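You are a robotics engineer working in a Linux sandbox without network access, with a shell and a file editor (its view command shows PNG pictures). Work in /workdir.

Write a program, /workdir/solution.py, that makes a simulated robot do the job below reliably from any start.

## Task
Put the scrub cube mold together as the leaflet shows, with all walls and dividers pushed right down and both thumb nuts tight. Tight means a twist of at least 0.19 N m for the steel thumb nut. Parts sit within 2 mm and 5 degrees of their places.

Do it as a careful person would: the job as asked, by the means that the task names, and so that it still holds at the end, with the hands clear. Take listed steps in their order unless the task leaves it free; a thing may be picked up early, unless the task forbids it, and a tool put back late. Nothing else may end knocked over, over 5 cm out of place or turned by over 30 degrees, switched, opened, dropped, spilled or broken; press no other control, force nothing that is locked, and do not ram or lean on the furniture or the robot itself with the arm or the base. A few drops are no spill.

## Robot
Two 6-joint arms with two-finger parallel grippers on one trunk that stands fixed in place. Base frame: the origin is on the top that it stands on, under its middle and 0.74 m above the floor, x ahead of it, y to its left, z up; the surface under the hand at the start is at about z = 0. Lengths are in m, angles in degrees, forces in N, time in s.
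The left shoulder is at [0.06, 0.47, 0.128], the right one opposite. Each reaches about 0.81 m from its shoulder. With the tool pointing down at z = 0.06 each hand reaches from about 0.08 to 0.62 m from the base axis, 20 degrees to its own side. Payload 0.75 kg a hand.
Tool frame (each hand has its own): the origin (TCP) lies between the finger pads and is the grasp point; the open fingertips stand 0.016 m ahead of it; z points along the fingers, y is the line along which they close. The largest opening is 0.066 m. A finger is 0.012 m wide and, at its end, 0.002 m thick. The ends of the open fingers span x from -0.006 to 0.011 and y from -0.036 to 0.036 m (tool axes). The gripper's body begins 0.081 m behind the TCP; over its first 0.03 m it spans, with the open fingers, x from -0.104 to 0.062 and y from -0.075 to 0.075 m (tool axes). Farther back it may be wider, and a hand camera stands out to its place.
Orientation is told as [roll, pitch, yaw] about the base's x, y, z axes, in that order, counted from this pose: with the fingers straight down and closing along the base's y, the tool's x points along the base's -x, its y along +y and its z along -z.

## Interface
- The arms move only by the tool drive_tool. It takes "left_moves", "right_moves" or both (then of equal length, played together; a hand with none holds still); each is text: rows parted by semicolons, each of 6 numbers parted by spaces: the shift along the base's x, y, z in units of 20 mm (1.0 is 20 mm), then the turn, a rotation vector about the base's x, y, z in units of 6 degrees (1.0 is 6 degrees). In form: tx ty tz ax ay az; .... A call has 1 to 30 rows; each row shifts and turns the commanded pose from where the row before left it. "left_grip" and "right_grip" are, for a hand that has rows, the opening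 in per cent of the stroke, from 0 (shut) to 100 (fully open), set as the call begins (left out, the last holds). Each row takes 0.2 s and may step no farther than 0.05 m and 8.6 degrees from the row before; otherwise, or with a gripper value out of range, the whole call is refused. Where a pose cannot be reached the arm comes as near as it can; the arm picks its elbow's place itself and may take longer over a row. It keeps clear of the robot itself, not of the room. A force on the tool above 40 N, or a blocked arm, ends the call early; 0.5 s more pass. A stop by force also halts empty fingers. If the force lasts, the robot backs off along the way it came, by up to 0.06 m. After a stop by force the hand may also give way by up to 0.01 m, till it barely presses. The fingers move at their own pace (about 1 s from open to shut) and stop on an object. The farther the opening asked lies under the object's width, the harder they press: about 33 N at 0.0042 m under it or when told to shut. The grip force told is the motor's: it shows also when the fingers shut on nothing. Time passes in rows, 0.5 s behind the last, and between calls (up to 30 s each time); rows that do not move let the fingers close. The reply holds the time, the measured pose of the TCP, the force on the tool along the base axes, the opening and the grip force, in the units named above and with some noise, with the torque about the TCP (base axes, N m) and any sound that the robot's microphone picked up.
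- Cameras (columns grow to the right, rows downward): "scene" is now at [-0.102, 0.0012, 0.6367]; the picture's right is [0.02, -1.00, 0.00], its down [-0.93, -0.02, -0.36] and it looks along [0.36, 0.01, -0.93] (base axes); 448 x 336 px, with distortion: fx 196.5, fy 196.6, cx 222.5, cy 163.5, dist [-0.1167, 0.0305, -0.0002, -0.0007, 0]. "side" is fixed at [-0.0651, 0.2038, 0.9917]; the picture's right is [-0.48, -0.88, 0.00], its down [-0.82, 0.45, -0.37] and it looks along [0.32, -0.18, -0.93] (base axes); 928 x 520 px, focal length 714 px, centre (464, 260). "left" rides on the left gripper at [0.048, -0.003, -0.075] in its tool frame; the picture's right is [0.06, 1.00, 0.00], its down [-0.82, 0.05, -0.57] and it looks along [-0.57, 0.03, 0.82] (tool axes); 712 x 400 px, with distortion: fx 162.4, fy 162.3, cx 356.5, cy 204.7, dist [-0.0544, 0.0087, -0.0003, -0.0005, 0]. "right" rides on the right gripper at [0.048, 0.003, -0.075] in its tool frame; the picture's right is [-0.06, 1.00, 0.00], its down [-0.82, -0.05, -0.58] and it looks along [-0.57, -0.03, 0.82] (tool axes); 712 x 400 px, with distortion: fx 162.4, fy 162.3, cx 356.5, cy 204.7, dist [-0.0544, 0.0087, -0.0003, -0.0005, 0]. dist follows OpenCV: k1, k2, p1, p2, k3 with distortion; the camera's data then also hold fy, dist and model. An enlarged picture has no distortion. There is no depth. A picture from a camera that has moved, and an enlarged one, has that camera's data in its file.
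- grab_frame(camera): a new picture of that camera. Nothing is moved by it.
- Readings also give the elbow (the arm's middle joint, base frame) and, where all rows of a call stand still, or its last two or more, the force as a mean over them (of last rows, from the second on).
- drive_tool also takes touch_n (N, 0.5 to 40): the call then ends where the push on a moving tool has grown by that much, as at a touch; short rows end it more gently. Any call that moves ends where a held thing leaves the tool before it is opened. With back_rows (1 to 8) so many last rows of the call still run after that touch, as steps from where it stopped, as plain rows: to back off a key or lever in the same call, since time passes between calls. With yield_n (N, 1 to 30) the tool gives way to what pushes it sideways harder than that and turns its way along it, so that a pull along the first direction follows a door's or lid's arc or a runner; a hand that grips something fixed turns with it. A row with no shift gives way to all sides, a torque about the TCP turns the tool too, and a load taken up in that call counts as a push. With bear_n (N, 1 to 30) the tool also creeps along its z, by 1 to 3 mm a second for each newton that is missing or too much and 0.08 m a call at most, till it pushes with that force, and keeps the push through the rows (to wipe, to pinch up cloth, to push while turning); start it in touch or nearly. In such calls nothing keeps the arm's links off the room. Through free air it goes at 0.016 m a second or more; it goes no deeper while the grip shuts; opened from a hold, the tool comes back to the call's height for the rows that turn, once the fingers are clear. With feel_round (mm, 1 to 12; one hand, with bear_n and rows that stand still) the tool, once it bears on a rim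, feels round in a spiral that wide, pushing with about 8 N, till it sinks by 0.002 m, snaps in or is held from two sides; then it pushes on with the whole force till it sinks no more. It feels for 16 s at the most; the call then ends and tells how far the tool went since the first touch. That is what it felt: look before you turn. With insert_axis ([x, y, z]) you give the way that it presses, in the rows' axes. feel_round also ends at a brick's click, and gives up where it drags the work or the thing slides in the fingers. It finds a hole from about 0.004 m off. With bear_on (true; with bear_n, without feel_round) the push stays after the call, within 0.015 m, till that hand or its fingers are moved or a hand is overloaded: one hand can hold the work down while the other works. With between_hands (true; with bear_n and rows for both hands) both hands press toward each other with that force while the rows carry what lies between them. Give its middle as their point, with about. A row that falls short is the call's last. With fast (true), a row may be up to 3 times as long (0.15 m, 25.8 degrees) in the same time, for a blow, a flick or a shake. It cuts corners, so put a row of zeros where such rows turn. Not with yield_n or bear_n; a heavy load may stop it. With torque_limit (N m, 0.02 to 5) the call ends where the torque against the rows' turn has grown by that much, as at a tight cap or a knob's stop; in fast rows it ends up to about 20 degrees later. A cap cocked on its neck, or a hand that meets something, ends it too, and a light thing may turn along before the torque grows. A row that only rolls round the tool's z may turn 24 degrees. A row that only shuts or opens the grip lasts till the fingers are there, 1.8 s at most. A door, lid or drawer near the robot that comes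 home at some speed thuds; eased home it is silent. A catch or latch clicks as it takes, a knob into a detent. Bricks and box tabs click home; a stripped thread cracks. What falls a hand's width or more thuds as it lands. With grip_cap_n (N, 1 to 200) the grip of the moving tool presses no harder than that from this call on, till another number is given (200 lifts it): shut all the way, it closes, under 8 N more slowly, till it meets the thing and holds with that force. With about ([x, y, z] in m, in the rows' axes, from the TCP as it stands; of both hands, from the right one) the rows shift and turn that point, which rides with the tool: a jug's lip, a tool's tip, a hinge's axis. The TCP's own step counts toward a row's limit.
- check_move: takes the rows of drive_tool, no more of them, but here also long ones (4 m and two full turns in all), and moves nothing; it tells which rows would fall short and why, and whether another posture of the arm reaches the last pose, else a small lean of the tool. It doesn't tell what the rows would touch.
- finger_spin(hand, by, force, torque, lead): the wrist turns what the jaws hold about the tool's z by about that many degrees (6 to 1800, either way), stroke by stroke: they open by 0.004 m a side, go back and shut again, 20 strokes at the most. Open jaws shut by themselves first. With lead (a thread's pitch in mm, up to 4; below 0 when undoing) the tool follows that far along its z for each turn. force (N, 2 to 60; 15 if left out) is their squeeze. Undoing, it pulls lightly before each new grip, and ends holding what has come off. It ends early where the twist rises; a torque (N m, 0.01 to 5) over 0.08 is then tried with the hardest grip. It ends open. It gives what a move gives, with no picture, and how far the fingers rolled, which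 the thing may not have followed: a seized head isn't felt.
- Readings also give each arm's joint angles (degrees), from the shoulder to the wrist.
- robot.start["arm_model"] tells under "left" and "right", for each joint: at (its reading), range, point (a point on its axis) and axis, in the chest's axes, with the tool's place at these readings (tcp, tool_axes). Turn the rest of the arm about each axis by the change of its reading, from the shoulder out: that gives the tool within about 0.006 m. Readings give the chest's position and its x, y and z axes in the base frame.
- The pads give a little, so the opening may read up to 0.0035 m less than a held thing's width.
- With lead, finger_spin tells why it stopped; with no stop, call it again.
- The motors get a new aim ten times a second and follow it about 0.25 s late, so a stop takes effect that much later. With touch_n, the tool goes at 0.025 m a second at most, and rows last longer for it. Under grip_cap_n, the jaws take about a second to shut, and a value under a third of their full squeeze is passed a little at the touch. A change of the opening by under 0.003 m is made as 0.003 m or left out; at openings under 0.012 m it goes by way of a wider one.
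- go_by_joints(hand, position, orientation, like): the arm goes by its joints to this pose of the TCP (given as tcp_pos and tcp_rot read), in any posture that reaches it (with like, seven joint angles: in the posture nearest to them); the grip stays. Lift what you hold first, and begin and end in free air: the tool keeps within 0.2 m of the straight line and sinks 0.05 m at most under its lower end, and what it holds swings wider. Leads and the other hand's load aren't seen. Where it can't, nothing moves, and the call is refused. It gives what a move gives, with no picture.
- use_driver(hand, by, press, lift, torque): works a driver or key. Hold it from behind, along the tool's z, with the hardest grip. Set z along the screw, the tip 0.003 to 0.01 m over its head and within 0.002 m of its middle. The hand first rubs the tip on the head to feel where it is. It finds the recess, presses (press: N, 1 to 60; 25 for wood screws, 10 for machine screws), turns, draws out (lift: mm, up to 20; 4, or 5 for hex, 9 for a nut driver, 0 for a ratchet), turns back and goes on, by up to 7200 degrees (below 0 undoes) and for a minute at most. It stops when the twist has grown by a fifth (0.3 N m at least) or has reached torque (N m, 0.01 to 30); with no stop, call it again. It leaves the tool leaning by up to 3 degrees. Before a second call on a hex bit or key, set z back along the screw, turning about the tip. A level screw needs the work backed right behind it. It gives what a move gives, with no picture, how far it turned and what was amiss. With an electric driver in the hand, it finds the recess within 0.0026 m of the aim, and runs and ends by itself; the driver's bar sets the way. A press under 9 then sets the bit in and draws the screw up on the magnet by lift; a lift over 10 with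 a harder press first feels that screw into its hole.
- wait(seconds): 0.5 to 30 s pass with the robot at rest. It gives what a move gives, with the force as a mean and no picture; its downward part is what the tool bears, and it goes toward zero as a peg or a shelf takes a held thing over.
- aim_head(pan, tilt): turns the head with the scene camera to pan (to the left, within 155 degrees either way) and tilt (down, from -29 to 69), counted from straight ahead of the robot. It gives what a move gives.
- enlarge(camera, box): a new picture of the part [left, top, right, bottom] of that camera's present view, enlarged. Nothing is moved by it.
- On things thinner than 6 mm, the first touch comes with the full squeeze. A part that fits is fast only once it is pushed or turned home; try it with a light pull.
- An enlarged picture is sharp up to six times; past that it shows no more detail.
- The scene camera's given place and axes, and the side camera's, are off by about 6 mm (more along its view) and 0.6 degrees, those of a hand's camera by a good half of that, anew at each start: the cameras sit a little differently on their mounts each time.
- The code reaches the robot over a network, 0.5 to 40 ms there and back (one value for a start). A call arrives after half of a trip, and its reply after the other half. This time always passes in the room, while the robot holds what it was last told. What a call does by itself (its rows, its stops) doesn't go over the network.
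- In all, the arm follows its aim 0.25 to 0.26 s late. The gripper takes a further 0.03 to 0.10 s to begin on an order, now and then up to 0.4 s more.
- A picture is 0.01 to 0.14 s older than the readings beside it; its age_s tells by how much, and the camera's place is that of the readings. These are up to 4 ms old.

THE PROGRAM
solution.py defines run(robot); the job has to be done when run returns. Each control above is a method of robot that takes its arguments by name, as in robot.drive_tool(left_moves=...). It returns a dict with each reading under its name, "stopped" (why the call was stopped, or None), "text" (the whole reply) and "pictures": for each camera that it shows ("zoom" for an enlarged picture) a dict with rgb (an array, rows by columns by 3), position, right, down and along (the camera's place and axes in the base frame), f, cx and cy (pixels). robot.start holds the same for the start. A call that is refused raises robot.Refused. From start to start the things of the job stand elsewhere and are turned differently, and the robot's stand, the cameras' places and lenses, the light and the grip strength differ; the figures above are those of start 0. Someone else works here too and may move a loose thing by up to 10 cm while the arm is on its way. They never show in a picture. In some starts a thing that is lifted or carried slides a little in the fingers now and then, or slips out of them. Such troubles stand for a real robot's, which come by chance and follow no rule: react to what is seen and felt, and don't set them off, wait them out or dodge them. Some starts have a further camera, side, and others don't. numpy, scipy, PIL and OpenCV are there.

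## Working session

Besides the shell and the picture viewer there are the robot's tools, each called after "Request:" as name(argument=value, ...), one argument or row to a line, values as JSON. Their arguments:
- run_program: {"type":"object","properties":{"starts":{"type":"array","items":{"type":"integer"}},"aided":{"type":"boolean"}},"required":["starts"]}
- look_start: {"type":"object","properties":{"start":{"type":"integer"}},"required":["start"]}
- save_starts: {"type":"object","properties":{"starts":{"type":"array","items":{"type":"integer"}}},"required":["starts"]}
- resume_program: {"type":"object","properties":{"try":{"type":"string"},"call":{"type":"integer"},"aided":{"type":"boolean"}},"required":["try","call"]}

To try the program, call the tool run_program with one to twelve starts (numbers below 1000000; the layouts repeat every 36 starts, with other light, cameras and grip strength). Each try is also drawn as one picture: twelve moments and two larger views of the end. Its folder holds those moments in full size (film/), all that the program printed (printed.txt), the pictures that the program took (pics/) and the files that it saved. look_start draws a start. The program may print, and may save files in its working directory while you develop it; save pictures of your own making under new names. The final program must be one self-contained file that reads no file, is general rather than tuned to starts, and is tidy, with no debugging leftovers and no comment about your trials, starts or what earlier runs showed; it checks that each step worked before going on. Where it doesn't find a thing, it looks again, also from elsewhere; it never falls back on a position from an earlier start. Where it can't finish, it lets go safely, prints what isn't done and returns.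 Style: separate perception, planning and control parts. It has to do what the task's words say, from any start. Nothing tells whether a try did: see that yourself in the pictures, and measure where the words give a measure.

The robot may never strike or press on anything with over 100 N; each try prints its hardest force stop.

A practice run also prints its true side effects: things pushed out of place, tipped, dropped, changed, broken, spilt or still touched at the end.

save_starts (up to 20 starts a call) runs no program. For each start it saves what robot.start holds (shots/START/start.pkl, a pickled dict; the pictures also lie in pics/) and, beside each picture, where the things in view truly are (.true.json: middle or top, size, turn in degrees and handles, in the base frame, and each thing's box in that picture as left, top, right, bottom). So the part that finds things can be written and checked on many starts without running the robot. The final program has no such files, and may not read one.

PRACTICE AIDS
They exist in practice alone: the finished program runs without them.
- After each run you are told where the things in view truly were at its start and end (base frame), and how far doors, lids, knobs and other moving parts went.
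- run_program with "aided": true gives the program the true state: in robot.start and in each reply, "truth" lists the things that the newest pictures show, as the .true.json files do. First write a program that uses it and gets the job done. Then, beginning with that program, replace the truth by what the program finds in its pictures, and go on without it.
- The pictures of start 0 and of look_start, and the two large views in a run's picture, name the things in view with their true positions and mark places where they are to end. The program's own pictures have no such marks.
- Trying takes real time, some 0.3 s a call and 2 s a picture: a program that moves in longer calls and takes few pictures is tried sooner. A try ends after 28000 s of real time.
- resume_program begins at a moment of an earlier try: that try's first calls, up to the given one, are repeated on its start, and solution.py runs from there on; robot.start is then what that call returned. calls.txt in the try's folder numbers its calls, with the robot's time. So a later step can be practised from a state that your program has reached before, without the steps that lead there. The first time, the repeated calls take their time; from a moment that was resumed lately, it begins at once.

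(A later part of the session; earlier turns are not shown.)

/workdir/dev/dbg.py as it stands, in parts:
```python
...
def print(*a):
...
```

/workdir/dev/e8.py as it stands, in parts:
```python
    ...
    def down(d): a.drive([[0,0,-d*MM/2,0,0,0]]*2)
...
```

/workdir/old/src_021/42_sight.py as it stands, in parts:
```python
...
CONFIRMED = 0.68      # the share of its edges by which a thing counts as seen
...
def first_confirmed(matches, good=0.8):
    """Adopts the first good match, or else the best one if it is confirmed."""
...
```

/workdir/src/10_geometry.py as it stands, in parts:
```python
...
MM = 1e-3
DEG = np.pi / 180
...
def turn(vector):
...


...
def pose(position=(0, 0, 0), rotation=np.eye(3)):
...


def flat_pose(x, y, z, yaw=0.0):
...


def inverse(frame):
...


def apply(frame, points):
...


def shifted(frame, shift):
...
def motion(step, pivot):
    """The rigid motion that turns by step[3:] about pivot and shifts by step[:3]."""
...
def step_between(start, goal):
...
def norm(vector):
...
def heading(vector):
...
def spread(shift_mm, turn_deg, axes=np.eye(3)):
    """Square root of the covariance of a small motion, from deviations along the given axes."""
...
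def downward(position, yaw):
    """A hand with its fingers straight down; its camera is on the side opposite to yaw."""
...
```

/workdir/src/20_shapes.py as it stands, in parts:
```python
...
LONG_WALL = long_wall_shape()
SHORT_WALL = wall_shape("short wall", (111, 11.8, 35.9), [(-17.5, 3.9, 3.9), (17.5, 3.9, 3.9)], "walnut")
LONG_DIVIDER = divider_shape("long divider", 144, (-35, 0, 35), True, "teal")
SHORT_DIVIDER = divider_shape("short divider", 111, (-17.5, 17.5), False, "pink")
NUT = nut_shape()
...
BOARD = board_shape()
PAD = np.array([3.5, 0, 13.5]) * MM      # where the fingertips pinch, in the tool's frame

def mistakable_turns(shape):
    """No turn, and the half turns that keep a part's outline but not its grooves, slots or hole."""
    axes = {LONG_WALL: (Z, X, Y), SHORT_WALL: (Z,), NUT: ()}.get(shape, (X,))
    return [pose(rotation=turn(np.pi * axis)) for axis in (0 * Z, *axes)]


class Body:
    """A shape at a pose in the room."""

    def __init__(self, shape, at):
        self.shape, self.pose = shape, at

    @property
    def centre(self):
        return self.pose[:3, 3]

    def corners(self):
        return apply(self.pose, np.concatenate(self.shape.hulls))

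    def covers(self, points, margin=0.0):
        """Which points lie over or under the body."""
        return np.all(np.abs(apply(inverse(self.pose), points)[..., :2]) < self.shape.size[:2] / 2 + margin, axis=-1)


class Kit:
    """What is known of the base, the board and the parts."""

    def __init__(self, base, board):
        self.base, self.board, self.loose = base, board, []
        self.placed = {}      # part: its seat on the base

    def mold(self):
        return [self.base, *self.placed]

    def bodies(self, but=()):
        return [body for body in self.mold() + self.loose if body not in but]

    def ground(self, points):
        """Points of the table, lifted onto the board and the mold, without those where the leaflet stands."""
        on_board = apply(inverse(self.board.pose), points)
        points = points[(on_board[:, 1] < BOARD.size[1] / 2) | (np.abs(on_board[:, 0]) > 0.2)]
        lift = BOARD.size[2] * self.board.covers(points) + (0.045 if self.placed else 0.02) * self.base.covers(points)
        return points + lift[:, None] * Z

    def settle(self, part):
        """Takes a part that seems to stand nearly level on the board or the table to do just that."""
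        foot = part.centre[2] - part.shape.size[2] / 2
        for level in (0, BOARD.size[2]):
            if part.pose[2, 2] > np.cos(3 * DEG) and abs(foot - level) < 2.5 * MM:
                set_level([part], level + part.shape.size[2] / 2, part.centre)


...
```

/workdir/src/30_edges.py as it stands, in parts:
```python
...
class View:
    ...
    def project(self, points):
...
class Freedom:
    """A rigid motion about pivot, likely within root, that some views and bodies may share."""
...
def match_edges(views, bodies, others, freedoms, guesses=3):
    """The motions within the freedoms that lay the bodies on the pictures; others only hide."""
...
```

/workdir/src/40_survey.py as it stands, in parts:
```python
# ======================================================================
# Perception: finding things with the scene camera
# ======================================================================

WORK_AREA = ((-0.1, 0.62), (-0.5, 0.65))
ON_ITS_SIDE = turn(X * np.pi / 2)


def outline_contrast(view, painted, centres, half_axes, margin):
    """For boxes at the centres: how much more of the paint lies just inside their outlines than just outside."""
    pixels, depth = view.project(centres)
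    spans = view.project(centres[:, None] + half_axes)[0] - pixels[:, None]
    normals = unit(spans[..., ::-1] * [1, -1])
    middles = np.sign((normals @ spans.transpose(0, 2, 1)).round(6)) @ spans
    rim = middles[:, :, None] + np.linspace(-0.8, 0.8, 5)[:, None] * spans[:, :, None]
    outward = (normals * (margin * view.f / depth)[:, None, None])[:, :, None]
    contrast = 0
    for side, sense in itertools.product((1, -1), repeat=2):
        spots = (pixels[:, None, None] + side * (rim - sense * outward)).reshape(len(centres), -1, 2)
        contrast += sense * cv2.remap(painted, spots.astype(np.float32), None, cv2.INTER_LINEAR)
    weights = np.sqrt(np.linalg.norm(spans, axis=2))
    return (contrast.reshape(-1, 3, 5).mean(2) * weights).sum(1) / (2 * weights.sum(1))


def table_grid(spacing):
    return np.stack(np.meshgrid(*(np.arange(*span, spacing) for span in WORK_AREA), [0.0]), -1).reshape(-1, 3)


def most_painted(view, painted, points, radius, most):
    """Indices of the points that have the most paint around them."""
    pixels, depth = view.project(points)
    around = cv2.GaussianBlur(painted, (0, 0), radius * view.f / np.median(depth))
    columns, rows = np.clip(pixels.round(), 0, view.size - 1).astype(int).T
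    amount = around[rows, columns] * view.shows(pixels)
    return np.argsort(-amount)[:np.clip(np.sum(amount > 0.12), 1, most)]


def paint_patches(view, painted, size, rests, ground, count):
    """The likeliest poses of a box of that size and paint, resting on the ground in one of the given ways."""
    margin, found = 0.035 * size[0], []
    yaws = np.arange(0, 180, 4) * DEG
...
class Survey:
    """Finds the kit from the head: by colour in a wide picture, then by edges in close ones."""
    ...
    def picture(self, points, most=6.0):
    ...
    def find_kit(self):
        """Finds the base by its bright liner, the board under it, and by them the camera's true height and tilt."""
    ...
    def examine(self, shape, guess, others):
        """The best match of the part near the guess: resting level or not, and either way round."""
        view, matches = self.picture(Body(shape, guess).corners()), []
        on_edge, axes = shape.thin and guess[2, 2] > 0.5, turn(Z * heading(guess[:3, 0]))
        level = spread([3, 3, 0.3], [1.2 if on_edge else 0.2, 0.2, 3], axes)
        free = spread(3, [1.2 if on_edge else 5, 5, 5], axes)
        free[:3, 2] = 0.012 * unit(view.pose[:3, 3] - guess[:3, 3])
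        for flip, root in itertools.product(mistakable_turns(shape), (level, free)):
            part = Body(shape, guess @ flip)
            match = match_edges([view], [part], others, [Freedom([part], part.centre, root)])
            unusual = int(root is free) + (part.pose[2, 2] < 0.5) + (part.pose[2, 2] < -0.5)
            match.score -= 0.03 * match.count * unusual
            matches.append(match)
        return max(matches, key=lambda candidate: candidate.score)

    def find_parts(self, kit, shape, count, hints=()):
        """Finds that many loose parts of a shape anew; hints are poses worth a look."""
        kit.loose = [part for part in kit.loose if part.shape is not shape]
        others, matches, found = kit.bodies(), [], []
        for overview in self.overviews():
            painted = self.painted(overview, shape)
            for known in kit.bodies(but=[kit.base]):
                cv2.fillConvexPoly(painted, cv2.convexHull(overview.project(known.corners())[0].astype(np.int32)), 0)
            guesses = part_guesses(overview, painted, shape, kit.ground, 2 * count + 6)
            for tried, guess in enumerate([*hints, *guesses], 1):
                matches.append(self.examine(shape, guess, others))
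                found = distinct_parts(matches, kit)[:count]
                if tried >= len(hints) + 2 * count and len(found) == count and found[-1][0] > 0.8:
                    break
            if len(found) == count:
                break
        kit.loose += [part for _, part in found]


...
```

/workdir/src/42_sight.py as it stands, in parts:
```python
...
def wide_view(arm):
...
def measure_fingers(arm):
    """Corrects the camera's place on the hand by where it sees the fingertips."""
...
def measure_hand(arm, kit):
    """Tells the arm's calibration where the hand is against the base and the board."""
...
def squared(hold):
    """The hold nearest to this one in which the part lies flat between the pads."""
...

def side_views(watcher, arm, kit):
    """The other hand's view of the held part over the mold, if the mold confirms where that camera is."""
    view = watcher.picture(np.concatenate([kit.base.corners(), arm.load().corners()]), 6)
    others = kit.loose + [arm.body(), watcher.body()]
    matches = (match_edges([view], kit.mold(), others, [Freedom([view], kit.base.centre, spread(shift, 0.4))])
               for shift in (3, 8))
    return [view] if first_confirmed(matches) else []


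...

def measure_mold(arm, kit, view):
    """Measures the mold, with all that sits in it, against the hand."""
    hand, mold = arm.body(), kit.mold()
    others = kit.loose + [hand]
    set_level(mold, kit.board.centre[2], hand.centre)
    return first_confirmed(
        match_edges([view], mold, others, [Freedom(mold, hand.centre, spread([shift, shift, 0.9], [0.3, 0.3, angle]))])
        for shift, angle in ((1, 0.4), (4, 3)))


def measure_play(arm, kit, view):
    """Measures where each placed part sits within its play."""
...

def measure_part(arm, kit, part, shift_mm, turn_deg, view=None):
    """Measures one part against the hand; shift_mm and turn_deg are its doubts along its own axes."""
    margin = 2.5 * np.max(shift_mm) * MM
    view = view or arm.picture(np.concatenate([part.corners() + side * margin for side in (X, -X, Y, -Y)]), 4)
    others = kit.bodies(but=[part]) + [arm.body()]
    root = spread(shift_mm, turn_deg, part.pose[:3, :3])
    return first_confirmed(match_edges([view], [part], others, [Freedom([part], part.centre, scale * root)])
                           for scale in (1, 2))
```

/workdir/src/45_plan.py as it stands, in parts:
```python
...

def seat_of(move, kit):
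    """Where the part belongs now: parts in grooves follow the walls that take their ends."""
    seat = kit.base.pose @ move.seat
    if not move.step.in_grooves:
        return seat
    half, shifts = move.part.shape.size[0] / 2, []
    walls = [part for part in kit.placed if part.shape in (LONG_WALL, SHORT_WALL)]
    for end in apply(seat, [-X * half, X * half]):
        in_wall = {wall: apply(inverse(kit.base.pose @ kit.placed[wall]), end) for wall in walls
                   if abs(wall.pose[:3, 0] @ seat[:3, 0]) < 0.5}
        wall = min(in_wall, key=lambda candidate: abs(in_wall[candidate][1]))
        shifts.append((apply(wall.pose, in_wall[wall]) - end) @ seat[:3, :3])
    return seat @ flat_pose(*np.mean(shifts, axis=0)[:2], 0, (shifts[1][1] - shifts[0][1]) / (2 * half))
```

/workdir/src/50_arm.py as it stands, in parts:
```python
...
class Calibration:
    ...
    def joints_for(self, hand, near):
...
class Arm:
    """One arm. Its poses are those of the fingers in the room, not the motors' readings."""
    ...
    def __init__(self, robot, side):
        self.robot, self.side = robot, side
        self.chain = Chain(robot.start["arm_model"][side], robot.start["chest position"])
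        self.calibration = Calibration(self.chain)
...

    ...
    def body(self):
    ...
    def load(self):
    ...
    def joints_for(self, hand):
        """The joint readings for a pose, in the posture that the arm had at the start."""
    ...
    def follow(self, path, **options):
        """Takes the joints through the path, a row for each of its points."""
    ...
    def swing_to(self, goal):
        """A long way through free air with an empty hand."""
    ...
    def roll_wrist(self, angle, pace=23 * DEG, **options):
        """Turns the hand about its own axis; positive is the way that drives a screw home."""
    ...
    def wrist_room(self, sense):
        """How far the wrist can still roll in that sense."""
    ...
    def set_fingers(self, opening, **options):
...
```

View /tmp/a.png

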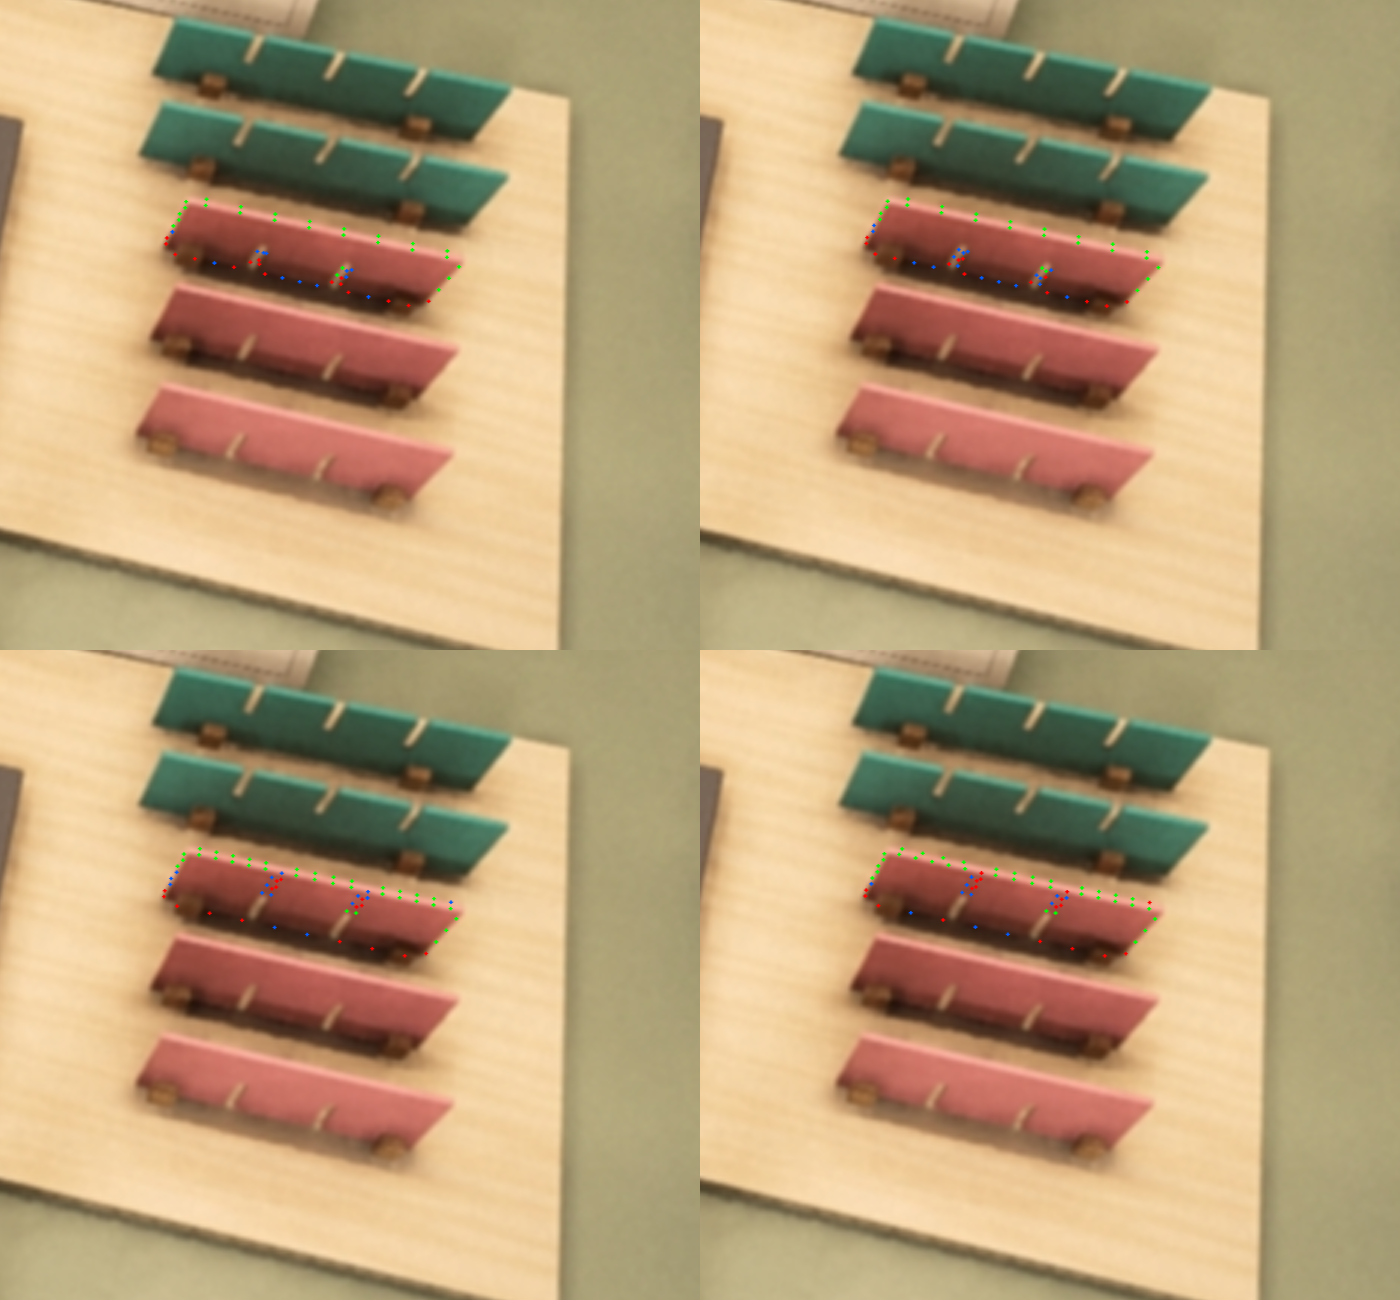

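```bash
cd /workdir; cp -r src old/src_022b; python3 - <<'E'
p='src/40_survey.py'; s=open(p).read()
s=s.replace("itertools.product(mistakable_turns(shape), (level, free))","itertools.product(mistakable_turns(Body(shape, guess)), (level, free))")
s=s.replace('''            for known in kit.bodies(but=[kit.base]):
                cv2.fillConvexPoly(painted, cv2.convexHull(overview.project(known.corners())[0].astype(np.int32)), 0)
''','''            for known in alike:
                cv2.fillConvexPoly(painted, cv2.convexHull(overview.project(known.corners())[0].astype(np.int32)), 0)
''')
s=s.replace('''        others, matches, found = kit.bodies(), [], []
''','''        others, matches, found = kit.bodies(), [], []
        alike = [body for body in others if body.shape is shape or (body.shape, shape) == (LONG_WALL, SHORT_WALL)]
''')
open(p,'w').write(s)

p='src/20_shapes.py'; s=open(p).read()
a=s.index('def mistakable_turns('); b=s.index('class Body:')
s=s[:a]+'''def mistakable_turns(part):
    """No turn, and the half turns that keep a part's outline but not its grooves, slots or hole."""
    lying = abs(part.pose[2, 2]) < 0.95
    axes = {LONG_WALL: [Z, X, Y], SHORT_WALL: [Z], NUT: []}.get(part.shape, [X] if lying else [])
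    return [pose(rotation=turn(np.pi * axis)) for axis in (0 * Z, *axes)]


'''+s[b:]
s=s.replace('''

class Kit:
''','''
    def contains(self, points, margin):
        local = np.c_[apply(inverse(self.pose), points), np.ones(len(points))]
        return np.any([np.all(local @ solid.T < margin, axis=1) for solid in self.shape.solids], axis=0)


class Kit:
''')
s=s.replace('''    def ground(self, points):''','''    def place(self, part, seat):
        self.loose.remove(part)
        self.placed[part] = seat

    def ground(self, points):''')
open(p,'w').write(s)

p='src/50_arm.py'; s=open(p).read()
s=s.replace('''        self.robot, self.side = robot, side
''','''        self.robot, self.side, self.sign = robot, side, 1 if side == "left" else -1
''')
open(p,'w').write(s)

p='src/42_sight.py'; s=open(p).read()
a=s.index('def side_views('); b=s.index('def measure_mold(')
s=s[:a]+'''def side_views(watchers, hands, kit, part):
    """Other cameras' views of a part over the mold, as far as the mold confirms where those cameras are."""
    def confirmed(view):
        return first_confirmed(match_edges([view], kit.mold(), kit.loose + hands,
                                           [Freedom([view], kit.base.centre, spread(shift, 0.4))]) for shift in (3, 8))

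    views = [watcher.picture(np.concatenate([kit.base.corners(), part.corners()]), 6) for watcher in watchers]
    return list(filter(confirmed, views))


def measure_hold(arm, kit, views):
    """Measures how the part sits in the fingers; it may have slid or swivelled."""
    hand, part = arm.body(), arm.part
    pad, axes = apply(hand.pose, PAD), hand.pose[:3, :3]

    def fit(doubt_mm, sunk_mm=0, swivel_deg=0):
        slip = motion(np.r_[-Z * sunk_mm * MM, axes[:, 1] * swivel_deg * DEG], pad)
        part.pose = slip @ hand.pose @ arm.steady_hold
        root = spread([doubt_mm, 0.5, doubt_mm], [0.7, 1.3 * doubt_mm, 0.6], axes)
        return match_edges(views, [part], [hand, *kit.placed], [Freedom([part], pad, root)])

    best = fit(0.7)
    for sunk, swivel in ((0, 0), (7, 0), (14, 0), (0, 12), (0, -12), (0, 26), (0, -26)):
        if best.support < (0.82 if swivel else 0.9 if sunk else 0.96):
            slid = fit(3.5, sunk, swivel)
            best = slid if slid.support > best.support + 0.04 else best
    if best.support > CONFIRMED:
        arm.hold = inverse(hand.pose) @ best.found.pose
        change = step_between(arm.steady_hold, squared(arm.hold))
        if norm(change[:3]) > 1.2 * MM or norm(change[3:]) > 1.2 * DEG:
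            arm.steady_hold = squared(arm.hold)
    arm.load()
    return best.support > CONFIRMED


'''+s[b:]
a=s.index('def measure_part(')
s=s[:a]+'''def close_view(arm, part, margin):
    return arm.picture(np.concatenate([part.corners() + side * margin for side in (X, -X, Y, -Y)]), 4)


def match_part(views, part, others, shift_mm, turn_deg):
    """shift_mm and turn_deg are the doubts along the part's own axes."""
    root = spread(shift_mm, turn_deg, part.pose[:3, :3])
    return match_edges(views, [part], others, [Freedom([part], part.centre, root)])


def measure_part(views, part, others, shift_mm, turn_deg):
    return first_confirmed(match_part(views, part, others, np.multiply(shift_mm, scale), np.multiply(turn_deg, scale))
                           for scale in (1, 2))


def is_other_way_round(views, part, others):
    """Whether a half turn of the part fits the views clearly better; if so, its pose is put right."""
    turned = [Body(part.shape, part.pose @ flip) for flip in mistakable_turns(part)]
    matches = [match_part(views, body, others, 2.5, 2) for body in turned]
    best = max(matches, key=lambda match: match.support)
    if best.support < max(matches[0].support + 0.06, CONFIRMED):
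        return False
    part.pose = best.found.pose
    return True


'''
open(p,'w').write(s)

p='src/45_plan.py'; s=open(p).read()
tail=s[s.index('def seat_of('):]
open(p,'w').write('''# ======================================================================
# Planning: the leaflet's steps, and how each part is taken
# ======================================================================

class Step:
    """A step of the leaflet, in mm: the part's places on the base, the heights above them
    at which it can catch on something, and where it is pinched."""

    def __init__(self, shape, places, height, ledges, grip_at, grip_depth):
        self.shape, self.ledges = shape, np.array(ledges) * MM
        self.entry = self.ledges[0]
        self.places = [flat_pose(x * MM, y * MM, height * MM, yaw * DEG) for x, y, yaw in places]
        self.grip_points, self.grip_depth = [X * x * MM + Z * shape.size[2] / 2 for x in grip_at], grip_depth * MM
        self.in_grooves = shape not in (LONG_WALL, NUT)

    def free_places(self, kit):
        return [place for place in self.places
                if not any(np.allclose(place[:3, 3], seat[:3, 3]) for seat in kit.placed.values())]

    def has_entered(self, part, seat):
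        """Whether the part is on its stud or in its grooves, on the way down to the seat."""
        offset = inverse(seat) @ part.pose
        in_line = offset[2, 2] > np.cos(12 * DEG) and (self.shape is NUT or offset[0, 0] > np.cos(12 * DEG))
        higher_end = offset[2, 3] + abs(offset[2, 0]) * self.shape.size[0] / 2
        return in_line and norm(offset[:2, 3]) < 5 * MM and higher_end < self.entry - 3 * MM


STEPS = [
    Step(LONG_WALL, [(0, 63, 0), (0, -63, 180)], 35.5, (52.5, 40, 4, 0), [17.5], 16),
    Step(SHORT_WALL, [(74.5, 0, -90), (-74.5, 0, 90)], 37.5, (36, 0), [0], 16),
    Step(NUT, [(17.5, 66, 0), (-17.5, -66, 0)], 63.5, (12.5, 5.5), [0], 6),
    Step(LONG_DIVIDER, [(0, 17.5, 0), (0, -17.5, 0)], 41.5, (36, 0), [-13, 13], 15),
    Step(SHORT_DIVIDER, [(35, 0, 90), (0, 0, 90), (-35, 0, 90)], 41.5, (36, 22, 0), [0], 15),
]
HAND_OUTLINE = np.array([(-125, 22, -110), (-125, -22, -110), (-102, 22, -83), (-102, -22, -83), (62, 0, -75),
                         *itertools.product((-30, 30), (-77, 77), [-76])]) * MM
FULL_REACH = 0.597
NUT_IN_HAND = np.array([1.0, 0, 13.5]) * MM      # on the pads, and close to the wrist's axis
HANDS_APART = 0.039                              # along a part that both hands hold


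def same_looks(shape):
    """The turns about its upright axis that leave a part as it was."""
    count = {NUT: 12, LONG_DIVIDER: 2, SHORT_DIVIDER: 2}.get(shape, 1)
    return [flat_pose(0, 0, 0, 2 * np.pi * k / count) for k in range(count)]


def quarters_fallen(part):
    """By how many quarter turns about its length the part's z would come to point most nearly up."""
    return round(np.arctan2(-part.pose[2, 1], part.pose[2, 2]) / (np.pi / 2))


def pinch(point, depth, yaw, lean=0.0, pad=PAD):
    """The pose of a hand whose tapering fingers pass a part's top evenly about the point."""
    return downward(point, yaw) @ pose(X * 0.007 * lean, turn(Y * lean)) @ pose(Z * depth - pad)


def pinches(points, depth):
    """Poses of the hand with their costs, the cheapest first. Leaning the hand lengthens its reach."""
    options = [(pinch(point, depth, yaw, lean * DEG), (lean / (14 if lean > 0 else 10)) ** 2)
               for point in points for yaw in (0, np.pi) for lean in range(-35, 31, 5)]
    return sorted(options, key=lambda option: option[1])


def grips(step):
    """Poses of the hand in the part's frame by which it can be put in, with their costs."""
    if step.shape is NUT:
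        return [(pinch(step.grip_points[0], step.grip_depth, yaw * DEG, 0, NUT_IN_HAND), 0) for yaw in range(0, 360, 15)]
    return pinches(step.grip_points, step.grip_depth)


def pinched_width(shape, grip):
    return shape.size[np.argmax(np.abs(grip[:3, 1]))]


def posture_cost(arm, kit, hand):
    """How awkward a pose of the hand is: arm stretched, joints near their ends, hand near the leaflet."""
    stretch = arm.stretch(hand)
    if stretch > FULL_REACH:
        return np.inf
    joints = arm.joints_for(hand)
    room = np.minimum(joints - arm.chain.limits[:, 0], arm.chain.limits[:, 1] - joints).min()
    if room < 4 * DEG or norm(step_between(arm.calibration.hand(joints), hand)) > 1e-3:
        return np.inf
    outline = apply(inverse(kit.board.pose) @ hand, HAND_OUTLINE)
    beyond_board = (outline[:, 1] - BOARD.size[1] / 2 - 0.4 * outline[:, 2]).max()
    return (max(stretch - 0.555, 0) / 0.018) ** 2 + (10 * DEG / room) ** 2 + (max(beyond_board, 0) / 0.005) ** 2


def taking_cost(arm, kit, part, grip):
    """How awkward it is to take the part where it is, with what would be in the open hand's way."""
    hand, half = part.pose @ grip, pinched_width(part.shape, grip) / 2 + 0.01
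    fingers = [(x, side * (half + thick), z) for side in (1, -1)
               for z, thick, wide in np.array([(13, 2, 6), (0, 9, 11), (-20, 17, 17)]) * MM
               for x in PAD[0] + np.linspace(-wide, wide, 3)]
    points = apply(hand, np.r_[fingers, HAND_OUTLINE])
    hits = sum(body.contains(points, MM).sum() for body in [kit.board, *kit.bodies(but=[part])])
    near_shoulder = max(0.13 - np.linalg.norm((points - arm.chain.points[1])[:, :2], axis=1).min(), 0)
    return posture_cost(arm, kit, shifted(hand, Z * 0.012)) + 2 * hits + (near_shoulder / 0.01) ** 2


class Offer:
    """How one arm takes up a fallen part, and the pose in which it holds it out to the other arm."""

    def __init__(self, grip=None, meeting=None, cost=np.inf):
        self.grip, self.meeting, self.cost = grip, meeting, cost


def best_offer(giver, kit, part, free_point, side):
    """The giver pinches the part to one side of the point that it leaves free, and does not lean toward it."""
    quarters, best = quarters_fallen(part), Offer()
    resting = pose(rotation=turn(X * quarters * np.pi / 2))
    height = np.abs(resting[:3, 2]) @ part.shape.size
    tipped = pose((0.26, 0, 0.09 + 0.05 * abs(quarters)), turn(X * giver.sign * abs(quarters) * np.pi / 4))
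    meetings = [tipped @ flat_pose(0, 0, 0, yaw) for yaw in (0, np.pi)]
    point = X * (free_point[0] + side * HANDS_APART) + Z * height / 2
    for grip, lean_cost in pinches([point], np.clip(height - 4 * MM, 0, 0.016)):
        if side * grip[0, 2] < 0.01 and abs(grip[0, 2]) < 25 * height:
            grip = resting @ grip
            for meeting in (at for at in meetings if (at @ resting)[1, 2] * giver.sign > 0.5):
                cost = lean_cost + taking_cost(giver, kit, part, grip) + posture_cost(giver, kit, meeting @ grip)
                best = Offer(grip, meeting, cost) if cost < best.cost else best
    return best


def takings(arm, other, kit, step, part):
    """The ways in which the arm can come to hold the part: grip, cost and the other arm's offer if one is needed."""
    if not quarters_fallen(part):
        for grip, cost in grips(step):
            yield grip, cost + taking_cost(arm, kit, part, grip), None
        return
    for point, side in itertools.product(step.grip_points, (1, -1)):
        offer = best_offer(other, kit, part, point, side)
        for grip, cost in pinches([point], step.grip_depth):
            if offer.cost < np.inf and side * grip[0, 2] > -0.01:
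                yield grip, cost + offer.cost + posture_cost(arm, kit, offer.meeting @ grip), offer


class Move:
    """Which arm takes which part, how, and to which seat."""

    def __init__(self, step, part, seat, arm=None, grip=None, offer=None, cost=np.inf):
        self.step, self.part, self.seat = step, part, seat
        self.arm, self.grip, self.offer, self.cost = arm, grip, offer, cost


def best_moves(arms, kit, step, part):
    """The easiest move of the part to each of the free places."""
    ways = [(arm, *way) for arm, other in (arms, arms[::-1]) for way in takings(arm, other, kit, step, part)]
    for place in step.free_places(kit):
        best = Move(step, part, place)
        seats = [place @ spin for spin in same_looks(step.shape)]
        entered = [seat for seat in seats if step.has_entered(part, kit.base.pose @ seat)]
        for (arm, grip, cost, offer), seat in itertools.product(sorted(ways, key=lambda way: way[2]), entered or seats):
            if cost < best.cost:
                cost += posture_cost(arm, kit, shifted(kit.base.pose @ seat @ grip, Z * (step.entry + 0.016)))
                best = Move(step, part, seat, arm, grip, offer, cost) if cost < best.cost else best
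        best.cost -= 500 * bool(entered)
        yield best


def next_move(arms, kit, step):
    """The first move of the easiest way to share out the step's loose parts. What lies on the mold goes first,
    and walls go first to the outer places, which only one arm reaches."""
    def rank(move):
        outward = 0 if step.shape.thin else abs((kit.base.pose @ move.seat)[1, 3])
        return move.cost - 200 * kit.base.covers(move.part.centre, 0.02) - 50 * outward

    moves = [list(best_moves(arms, kit, step, part)) for part in kit.loose if part.shape is step.shape]
    shares = ([options[place] for options, place in zip(moves, order)]
              for order in itertools.permutations(range(len(step.free_places(kit)))))
    share = min(shares, key=lambda chosen: sum(min(move.cost, 1e3) for move in chosen))
    return min((move for move in share if move.arm), key=rank, default=None)


'''+tail)
E
cat > src/70_skills.py <<'E'
# ======================================================================
# Control: taking, lowering and tightening
# ======================================================================

TIGHT = 0.19
CLEAR = 0.099          # the studs and all that is built stay under this height


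class Trouble(Exception):
    """A move did not work out."""


class Handler:
    """Takes a part with one arm and one grip, and lets it go again."""

    def __init__(self, arm, other, kit, part, grip):
        self.arm, self.other, self.kit, self.part, self.grip = arm, other, kit, part, grip
        self.width = pinched_width(part.shape, grip)
        self.origin = part.pose

    def go(self, *goals, **options):
        stopped = self.arm.go(*goals, **options)
        if stopped:
            raise Trouble(stopped)

    def line_up(self, goal):
        for _ in range(3):
            self.go(goal, pace=0.005)
            miss = self.arm.miss(goal)
            if norm(miss[:2]) < 0.8 * MM and norm(miss[3:]) < 0.5 * DEG:
                return

    def rise(self):
        """Straight up till the hand and its load are above everything."""
        arm = self.arm
        lift = CLEAR - (arm.load() if arm.part else arm.body()).corners()[:, 2].min()
        if lift > 0.004:
            self.go(shifted(arm.hand, Z * lift), pace=0.02)

    def surroundings(self):
        return self.kit.bodies(but=[self.part]) + [self.arm.body(), self.other.body()]

    def short_of_grip(self, distance):
        return self.part.pose @ self.grip @ pose(-Z * distance)

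    def find_part(self, shift_mm, turn_deg, view=None):
        part = self.part
        self.kit.settle(part)
        level = part.pose[2, 2] > np.cos(3 * DEG)
        doubts = ([shift_mm, shift_mm, 1], [1.2, 0.5, turn_deg]) if level else (shift_mm, 1.5 * turn_deg)
        if not measure_part([view or close_view(self.arm, part, 2.5 * shift_mm * MM)], part, self.surroundings(), *doubts):
            raise Trouble(f"the {part.shape.name} is not where it was")

    def approach(self):
        """Looks at the part from close by; tells whether it is the way round that the grip was chosen for."""
        arm, above = self.arm, self.short_of_grip(0.07)
        above[2, 3] = max(above[2, 3], CLEAR + 0.02)
        self.rise()
        arm.swing_to(above)
        arm.set_fingers(min(self.width + 0.02, arm.STROKE))
        view = close_view(arm, self.part, 0.01)
        if is_other_way_round([view], self.part, self.surroundings()):
            return False
        self.find_part(3, 2, view)
        return True

    def pinches_part(self):
        return max(self.width - 0.0045, 0.0004) < self.arm.opening < self.width + 0.002

    def holds_part(self):
        return self.arm.part is not None and self.pinches_part()

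    def take(self):
        arm = self.arm
        self.go(self.short_of_grip(0.028), pace=0.02)
        self.find_part(1.5, 1)
        for _ in range(4):
            self.go(self.short_of_grip(0), pace=0.012)
            self.find_part(1, 1)
            if norm(arm.miss(self.short_of_grip(0))[:3]) < 1.5 * MM:
                break
        arm.set_fingers(0)
        if not self.pinches_part():
            raise Trouble(f"the fingers did not close on the {self.part.shape.name}")
        arm.part, self.origin = self.part, self.part.pose
        arm.hold = arm.steady_hold = squared(inverse(arm.hand) @ self.part.pose)

    def check_hold(self, views):
        if not (self.pinches_part() and measure_hold(self.arm, self.kit, views)):
            raise Trouble(f"the {self.part.shape.name} is not seen in the fingers")

    def lift(self):
        self.go(shifted(self.arm.hand, Z * 0.02), pace=0.008)
        self.rise()
        self.check_hold([wide_view(self.arm)])

    def bring(self, goal):
        """Carries the part to a pose over everything, keeping it as level as it was on the way."""
        arm = self.arm
        self.rise()
        start = arm.load().pose
        swing = turn(Z * (heading(goal[:3, 0]) - heading(start[:3, 0])))
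        over = pose([*goal[:2, 3], max(goal[2, 3], start[2, 3])], swing @ start[:3, :3])
        self.go(over @ inverse(arm.hold), pose(over[:3, 3], goal[:3, :3]) @ inverse(arm.hold), pace=0.02)
        self.go(goal @ inverse(arm.hold), pace=0.008)

    def open_fingers(self):
        self.arm.follow([self.arm.joints] * 2, opening=max(self.width + 0.016, self.arm.opening))
        self.arm.part = None

    def let_go(self, distance=0.03):
        self.open_fingers()
        self.go(self.arm.hand @ pose(-Z * distance), pace=0.012)


class Fitter(Handler):
    """Puts a part on its seat, while the other hand's camera and the head's watch."""

    def __init__(self, move, other, kit, survey):
        super().__init__(move.arm, other, kit, move.part, move.grip)
        self.move, self.step, self.watchers = move, move.step, [other, survey]

    def side_views(self):
        return side_views(self.watchers, [self.arm.body(), self.other.body()], self.kit, self.part)

    def look(self):
        """Measures the mold and the held part. A hand sees a thin part only edge on, so the watchers help."""
        arm, view = self.arm, wide_view(self.arm)
        if arm.part:
            arm.load()
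        if not measure_mold(arm, self.kit, view):
            raise Trouble("the mold is not where it was")
        if arm.part:
            self.check_hold([view] + (self.side_views() if self.part.shape.thin else []))
        return view

    def foot(self):
        """The middle of the part's underside, as a frame of the part."""
        return pose(-Z * self.part.shape.size[2] / 2)

    def offset(self):
        """How far the part's underside is from its seat, in the seat's axes."""
        seat = seat_of(self.move, self.kit) @ self.foot()
        return step_between(np.eye(4), inverse(seat) @ self.part.pose @ self.foot())

    def end_heights(self):
        offset = self.offset()
        return offset[2] + np.array([1, -1]) * offset[4] * self.part.shape.size[0] / 2

    def dip(self, height):
        """Over grooves, the end that the camera sees best hangs lower, to go in first."""
        entering = self.step.in_grooves and height > self.step.entry - 3.5 * MM
        return entering * np.sign(self.arm.hold[0, 0]) * 1.4 * MM

    def height(self):
        """How high the part is over its seat; in grooves, the end that lags behind counts."""
        height = self.offset()[2]
        return (self.end_heights() - np.array([1, -1]) * self.dip(height)).max() if self.step.in_grooves else height

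    def over_seat(self, height, attempt=0):
        """The hand's pose that holds the part at a height over its seat; each attempt aims at another spot."""
        half = max(self.part.shape.size[0] / 2, 0.05)
        x, y, swing = 0.4 * MM * np.sqrt(attempt) * np.sin(attempt * np.array([2.4, 2.4, 3.9]) + [np.pi / 2, 0, 0])
        aim = pose((x, y, height), turn([0, self.dip(height) / half, swing / half]))
        return seat_of(self.move, self.kit) @ self.foot() @ aim @ inverse(self.arm.hold @ self.foot())

    def has_entered(self):
        return self.step.has_entered(self.part, self.kit.base.pose @ self.move.seat)

    def carry(self):
        self.lift()
        self.rise()
        self.go(self.over_seat(CLEAR - (seat_of(self.move, self.kit) @ self.foot())[2, 3]), pace=0.03)
        self.look()
        self.go(self.over_seat(self.step.entry + 0.008), pace=0.012)

    def lower(self):
        """Lets the part down. Where it catches, it is lifted a little and tried again a little firmer."""
        ledges, stalls, lowest = self.step.ledges, 0, np.inf
        for _ in range(70):
            self.look()
            height, ends = self.height(), self.end_heights()
            stalls = 0 if height < lowest - 1.0 * MM else stalls + 1
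            lowest = lowest if stalls else height
            if ends.max() - ledges[-1] < 1.2 * MM or ends.mean() - ledges[-1] < min(0.7 * stalls, 2.5) * MM:
                return
            binds = self.step.in_grooves and ends.max() < self.step.entry - 2 * MM and abs(self.offset()[4]) > 4 * DEG
            if binds or stalls > 14:
                break
            gaps = np.subtract.outer(ends if self.step.in_grooves else [height], ledges)
            gap = 0 if stalls else gaps[gaps > -1.2 * MM].min(initial=height - ledges[-1])
            if gap > 0.009:
                self.go(self.over_seat(height - min(gap - 2 * MM, 0.005 + self.width / 3)), pace=0.004)
            else:
                hover = self.over_seat(height - max(gap, 0) + 1.5 * MM, stalls)
                self.line_up(hover)
                self.go(shifted(hover, -Z * min(4.5 + 0.4 * stalls, 8) * MM), pace=0.003)
        raise Trouble(f"the {self.part.shape.name} does not go in")

    def fasten(self):
        """Presses the part home, then eases off."""
        self.go(self.over_seat(-0.007), pace=0.004)
        self.go(self.over_seat(-0.001), pace=0.01)

    def inspect(self, tolerance):
        """Looks at the mold from above and from the sides, and counts the part as placed if it is right down."""
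        arm, kit, part = self.arm, self.kit, self.part
        self.go(pose(kit.base.centre + Z * 0.14 - 0.03 * arm.hand[:3, 0], arm.hand[:3, :3]), opening=arm.STROKE)
        part.pose = seat_of(self.move, kit)
        view = self.look()
        part.pose = seat_of(self.move, kit)
        seen = measure_part([view] + self.side_views(), part, self.surroundings(), [0.5, 0.5, 1.5], [0.7, 1, 0.3])
        if not seen or self.end_heights().max() > tolerance or norm(self.offset()[:2]) > 2 * MM:
            raise Trouble(f"the {part.shape.name} is not right down")
        kit.place(part, self.move.seat)
        measure_play(arm, kit, view)


class NutFitter(Fitter):
    """Puts a nut on its stud and screws it tight."""

    def nut_height(self):
        """How far the nut is above its seat."""
        view = self.look()
        self.part.pose = shifted(seat_of(self.move, self.kit), Z * self.offset()[2])
        if not measure_part([view], self.part, self.surroundings(), [0.3, 0.3, 1], [1, 1, 0]):
            raise Trouble("the thumb nut is not seen on its stud")
        return self.offset()[2]

    def regrip(self, pad, room):
        """Takes the nut afresh at that point of the hand, with room for the wrist to turn it."""
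        arm = self.arm
        self.open_fingers()
        arm.roll_wrist(min(max(arm.wrist_room(1) - room, 12 * DEG - arm.wrist_room(-1)), 0))
        self.nut_height()
        top = apply(self.part.pose, self.step.grip_points[0])
        self.line_up(pinch(top, self.step.grip_depth, heading(-arm.hand[:3, 0]), 0, pad))
        arm.set_fingers(0)
        if not self.pinches_part():
            raise Trouble("the fingers did not close on the thumb nut")

    def run_down(self):
        """Runs the nut down its stud by whole turns of the wrist, till it resists."""
        arm = self.arm
        for _ in range(14):
            self.regrip(NUT_IN_HAND, 2 * np.pi)
            self.go(shifted(arm.hand, -Z * MM))
            pace = (23 if self.offset()[2] > 3.2 * MM else 12) * DEG
            if arm.roll_wrist(arm.wrist_room(1) - 12 * DEG, pace, torque_limit=0.11):
                return
        raise Trouble("the thumb nut does not run down")

    def twist_tight(self):
        """Twists on by small steps till the torque is well over tight, whatever friction adds to its reading."""
        arm, twists = self.arm, [0]
        self.regrip(PAD, 60 * DEG)
        start, pivot = arm.hand, self.part.centre
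        for angle in np.arange(2.5, 30, 1.2) * DEG:
            self.go(motion(np.r_[0, 0, 0, -Z * angle], pivot) @ start)
            twists.append(arm.torque[2])
            if np.mean(twists[-2:]) > TIGHT + 0.1:
                return True
        return np.mean(twists[-6:]) > TIGHT + 0.04

    def fasten(self):
        for _ in range(3):
            self.run_down()
            if self.twist_tight() and self.nut_height() < 1.5 * MM:
                return
        raise Trouble("the thumb nut does not get tight")


E
cat > src/90_main.py <<'E'
# ======================================================================
# The job
# ======================================================================

class Job:
    """Works through the leaflet; after each trouble it clears the hands, looks afresh and goes on."""
    SPARE_ATTEMPTS = 7

    def __init__(self, robot):
        self.troubles = (Trouble, robot.Refused)
        self.arms = [Arm(robot, "left"), Arm(robot, "right")]
        self.survey, self.kit, self.handlers = Survey(robot), None, []

    def rest_pose(self, arm):
        """Out of the other arm's way and of the head's sight, with the hand's camera toward the mold."""
        middle = self.kit.base.centre[1] if self.kit else 0.1
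        return downward((0.35, middle + arm.sign * 0.46, 0.22), -arm.sign * 95 * DEG)

    def park(self, arm):
        if norm(arm.miss(self.rest_pose(arm))[:3]) > 0.03:
            if arm.hand[2, 3] < CLEAR + 0.02:
                arm.go(shifted(arm.hand, Z * (CLEAR + 0.04 - arm.hand[2, 3])))
            arm.swing_to(self.rest_pose(arm))
            arm.set_fingers(arm.STROKE)

    def calibrate(self, arm):
        """Shows the hand's camera its own fingers, then the base from several sides."""
        def hover(x, y, z, yaw):
            arm.swing_to(downward(self.kit.base.centre + [x, y * arm.sign, z], yaw * arm.sign * DEG))
            arm.set_fingers(0.04)

        for height in (0.12, 0.09, 0.16):
            hover(0, 0.04, height, -90)
            if measure_fingers(arm):
                break
        for _ in range(3):
            for spot in ((0, 0.1, 0.18, -90), (-0.04, 0.05, 0.13, 0), (0, 0.02, 0.13, 70), (0.02, 0.05, 0.13, -160)):
                hover(*spot)
                measure_hand(arm, self.kit)
            self.park(arm)
            if len(arm.calibration.sightings) >= 4:
                return
            self.find_mold()
        raise Trouble(f"the {arm.side} hand's camera does not find the base")

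    def find_mold(self):
        if not self.survey.find_mold(self.kit):
            raise Trouble("the mold is not to be seen")

    def prepare(self):
        for arm in self.arms:
            self.park(arm)
        self.kit = self.survey.find_kit()
        if not self.kit:
            raise Trouble("the mold's base is not to be seen")
        for step in STEPS:
            self.survey.find_parts(self.kit, step.shape, len(step.places))
        for arm in self.arms:
            self.calibrate(arm)

    def hand_over(self, giver, taker, meeting):
        """The giver holds a fallen part out with its top toward the taker, who sets it upright."""
        giver.lift()
        giver.bring(meeting)
        giver.check_hold([wide_view(giver.arm)])
        if not taker.approach():
            raise Trouble(f"the {giver.part.shape.name} is the other way round")
        taker.take()
        taker.origin = flat_pose(*giver.origin[:2, 3], BOARD.size[2] + taker.part.shape.size[2] / 2,
                                 heading(giver.origin[:3, 0]))
        giver.let_go(0.08)
        self.park(giver.arm)
        taker.bring(flat_pose(*meeting[:3, 3], heading(meeting[:3, 0])))

    def insert(self, fitter):
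        """Carries and lowers the part; while it stays in the hand, that is tried again after a look from the head."""
        for last in (False, False, True):
            try:
                if not fitter.has_entered():
                    fitter.carry()
                return fitter.lower()
            except Trouble as trouble:
                if last or fitter.has_entered() or not fitter.holds_part():
                    raise
                print(f"Trying again: {trouble}.")
            fitter.rise()
            aside = self.kit.base.centre + [-0.03, 0.27 * fitter.arm.sign, 0.17]
            fitter.go(pose(aside, fitter.arm.hand[:3, :3]))
            self.find_mold()

    def make(self, move):
        other = self.arms[move.arm is self.arms[0]]
        fitter = (NutFitter if move.part.shape is NUT else Fitter)(move, other, self.kit, self.survey)
        picker = Handler(other, move.arm, self.kit, move.part, move.offer.grip) if move.offer else fitter
        self.handlers, pressed_before = [fitter, picker], fitter.has_entered()
        self.park(picker.other)
        if not picker.approach():
            return
        picker.take()
        if move.offer:
            self.hand_over(picker, fitter, move.offer.meeting)
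        self.insert(fitter)
        fitter.fasten()
        fitter.let_go()
        fitter.inspect((2 if pressed_before else 1.3) * MM)

    def clear_hands(self):
        """Leaves a part that has entered where it is, sets any other back, and parks both arms."""
        while self.handlers:
            handler = self.handlers.pop(0)
            if norm(handler.arm.miss(self.rest_pose(handler.arm))[:3]) < 0.03:
                continue
            with contextlib.suppress(*self.troubles):
                if handler.holds_part() and not (isinstance(handler, Fitter) and handler.has_entered()):
                    handler.bring(handler.origin)
            with contextlib.suppress(*self.troubles):
                handler.let_go(0.05)
            self.park(handler.arm)
        for arm in self.arms:
            self.park(arm)

    def look_afresh(self, step):
        self.find_mold()
        free = step.free_places(self.kit)
        hints = [part.pose for part in self.kit.loose if part.shape is step.shape]
        hints += [shifted(self.kit.base.pose @ place, Z * height) for place in free for height in {0, *step.ledges}]
        self.survey.find_parts(self.kit, step.shape, len(free), hints)

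    def do_step(self, step):
        for _ in range(len(step.places) + self.SPARE_ATTEMPTS):
            try:
                move = next_move(self.arms, self.kit, step)
                if not move:
                    raise Trouble(f"no {step.shape.name} is in sight and in reach")
                self.make(move)
            except self.troubles as trouble:
                print(f"Looking afresh: {trouble}.")
                self.clear_hands()
                self.look_afresh(step)
            if not step.free_places(self.kit):
                return
        raise Trouble(f"a {step.shape.name} could not be put in")

    def missing(self):
        counts = [(len(step.free_places(self.kit) if self.kit else step.places), step.shape.name) for step in STEPS]
        return ", ".join(f"{count} x {name}" for count, name in counts if count)


def run(robot):
    job = Job(robot)
    try:
        job.prepare()
        for step in STEPS:
            job.do_step(step)
        print("The mold is put together: walls and dividers are right down and both nuts are tight.")
    except job.troubles as trouble:
        print(f"Stopped, as {trouble}. Not done: {job.missing()}.")
    for arm in job.arms:
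        job.park(arm)
E
sed -i '1i import contextlib' src/10_geometry.py; grep -l "left the tool" runs/*/log.txt; grep -B6 -A4 "left the tool" runs/*/log.txt | cut -c1-190 | head -40
```

```text
runs/019_start1/log.txt
runs/019_start2/log.txt
runs/019_start26/log.txt
runs/019_start4/log.txt
runs/019_start8/log.txt
runs/020_start1/log.txt
runs/022_start2/log.txt
runs/019_start1/log.txt-      hand [-0.29 -0.01 15.73] [ 0.04 -0.4 ] base [307.34  75.58   9.71] -89.8
runs/019_start1/log.txt-    nut_   [-0.28  0.01  2.47 | -0.21 -0.14  0.12] c357 F2,-5,0.6 #0 0.99 #0 0.96
runs/019_start1/log.txt-      hand [-0.99  1.57 16.15] [0.08 0.21] base [307.5   75.4    9.74] -89.9
runs/019_start1/log.txt-   STOP 362 drive_tool stopped in row 14 (left hand): the torque grew by the amount asked; the commanded pose is now the measured one
runs/019_start1/log.txt-    nut_   [ 0.67  0.41  1.68 | -0.16 -0.06 -0.16] c365 F1,-5,-3.5 #0 0.99 #0 0.95
runs/019_start1/log.txt-      hand [ 0.88  0.66 16.64] [-0.57 -0.24] base [307.15  74.77   9.69] -89.7
runs/019_start1/log.txt:   STOP 372 drive_tool stopped in row 1 (left hand): the held thing left the tool; the commanded pose is now the measured one
runs/019_start1/log.txt:TROUBLE stopped in row 1 (left hand): the held thing left the tool; the commanded pose is now the measured one
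runs/019_start1/log.txt-== checkpoint 372 trouble t=377
--
runs/019_start2/log.txt-  #1 part  [ 2.27 -1.25  0.67 | -0.01  0.14  0.01] 0.98 122
runs/019_start2/log.txt-    carr   [ 1.03 -1.12 74.66 |  0.13  0.14 -0.10] c56 F-3,11,-3.0 #0 0.99 #0 1.00
runs/019_start2/log.txt-    carr   [ 1.16 -1.11 61.18 |  0.22 -0.06  0.04] c58 F1,-1,3.8 #0 0.99 #0 1.00
runs/019_start2/log.txt-  hold [ 1.26 -0.06 -1.60 |  0.27  0.47  0.11] w 0.0237 stretch 0.451 [ 72.  13.  95.  -5.  73. -16.]
runs/019_start2/log.txt-== checkpoint 58 lower t=53
runs/019_start2/log.txt-    lowe 0 [ 0.71  0.15 47.82 | -0.04 -0.16 -0.06] c63 F0,-1,2.6 #0 0.99 #0 1.00
runs/019_start2/log.txt:   STOP 64 drive_tool stopped in row 2 (left hand): the held thing left the tool; the commanded pose is now the measured one
runs/019_start2/log.txt:TROUBLE stopped in row 2 (left hand): the held thing left the tool; the commanded pose is now the measured one
runs/019_start2/log.txt-== checkpoint 64 trouble t=58
--
runs/019_start26/log.txt-    lowe 0 [ 0.14  0.69  0.63 |  0.09 -0.03  0.03] c75 F-0,-1,3.8 #0 0.97 #0 0.98
runs/019_start26/log.txt-  lowered t=64
runs/019_start26/log.txt-    run1   [-0.00 -0.00  0.00 |  0.00 -0.00 -0.00] c81 F-6,9,-3.7 #0 0.97 #0 0.95
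runs/019_start26/log.txt-  PLAY #6 0.93 [-0.16  0.12  0.00 | -0.00 -0.00 -0.01]
runs/019_start26/log.txt-== checkpoint 81 long wall t=69
runs/019_start26/log.txt-MOVE long wall left 0 cost 0.1 lean 0
runs/019_start26/log.txt:   STOP 91 drive_tool stopped in row 4 (left hand): the held thing left the tool; the commanded pose is now the measured one
runs/019_start26/log.txt:TROUBLE stopped in row 4 (left hand): the held thing left the tool; the commanded pose is now the measured one
runs/019_start26/log.txt-== checkpoint 91 trouble t=78
--
runs/019_start4/log.txt-      hand [-1.11  0.5  16.66] [-0.23 -0.27] base [256.33  77.2    9.63] -89.3
runs/019_start4/log.txt-    nut_   [-0.42 -0.71  1.74 |  0.05 -0.28 -0.15] c290 F-0,2,-2.5 #0 0.95 #0 0.97
runs/019_start4/log.txt-      hand [-1.44  1.89 15.36] [-0.15  0.33] base [256.61  77.62   9.48] -89.2
runs/019_start4/log.txt-   STOP 294 drive_tool stopped in row 12 (left hand): the torque grew by the amount asked; the commanded pose is now the measured one
runs/019_start4/log.txt-    nut_   [-0.10  0.19  1.01 |  0.01 -0.35  0.08] c297 F2,-3,-5.1 #0 0.95 #0 0.96
runs/019_start4/log.txt-      hand [ 1.21 -0.15 16.79] [ 0.16 -0.67] base [256.6   77.42   9.38] -89.3
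runs/019_start4/log.txt:   STOP 308 drive_tool stopped in row 1 (left hand): the held thing left the tool; the commanded pose is now the measured one
runs/019_start4/log.txt:TROUBLE stopped in row 1 (left hand): the held thing left the tool; the commanded pose is now the measured one
runs/019_start4/log.txt-== checkpoint 308 trouble t=280
--
```

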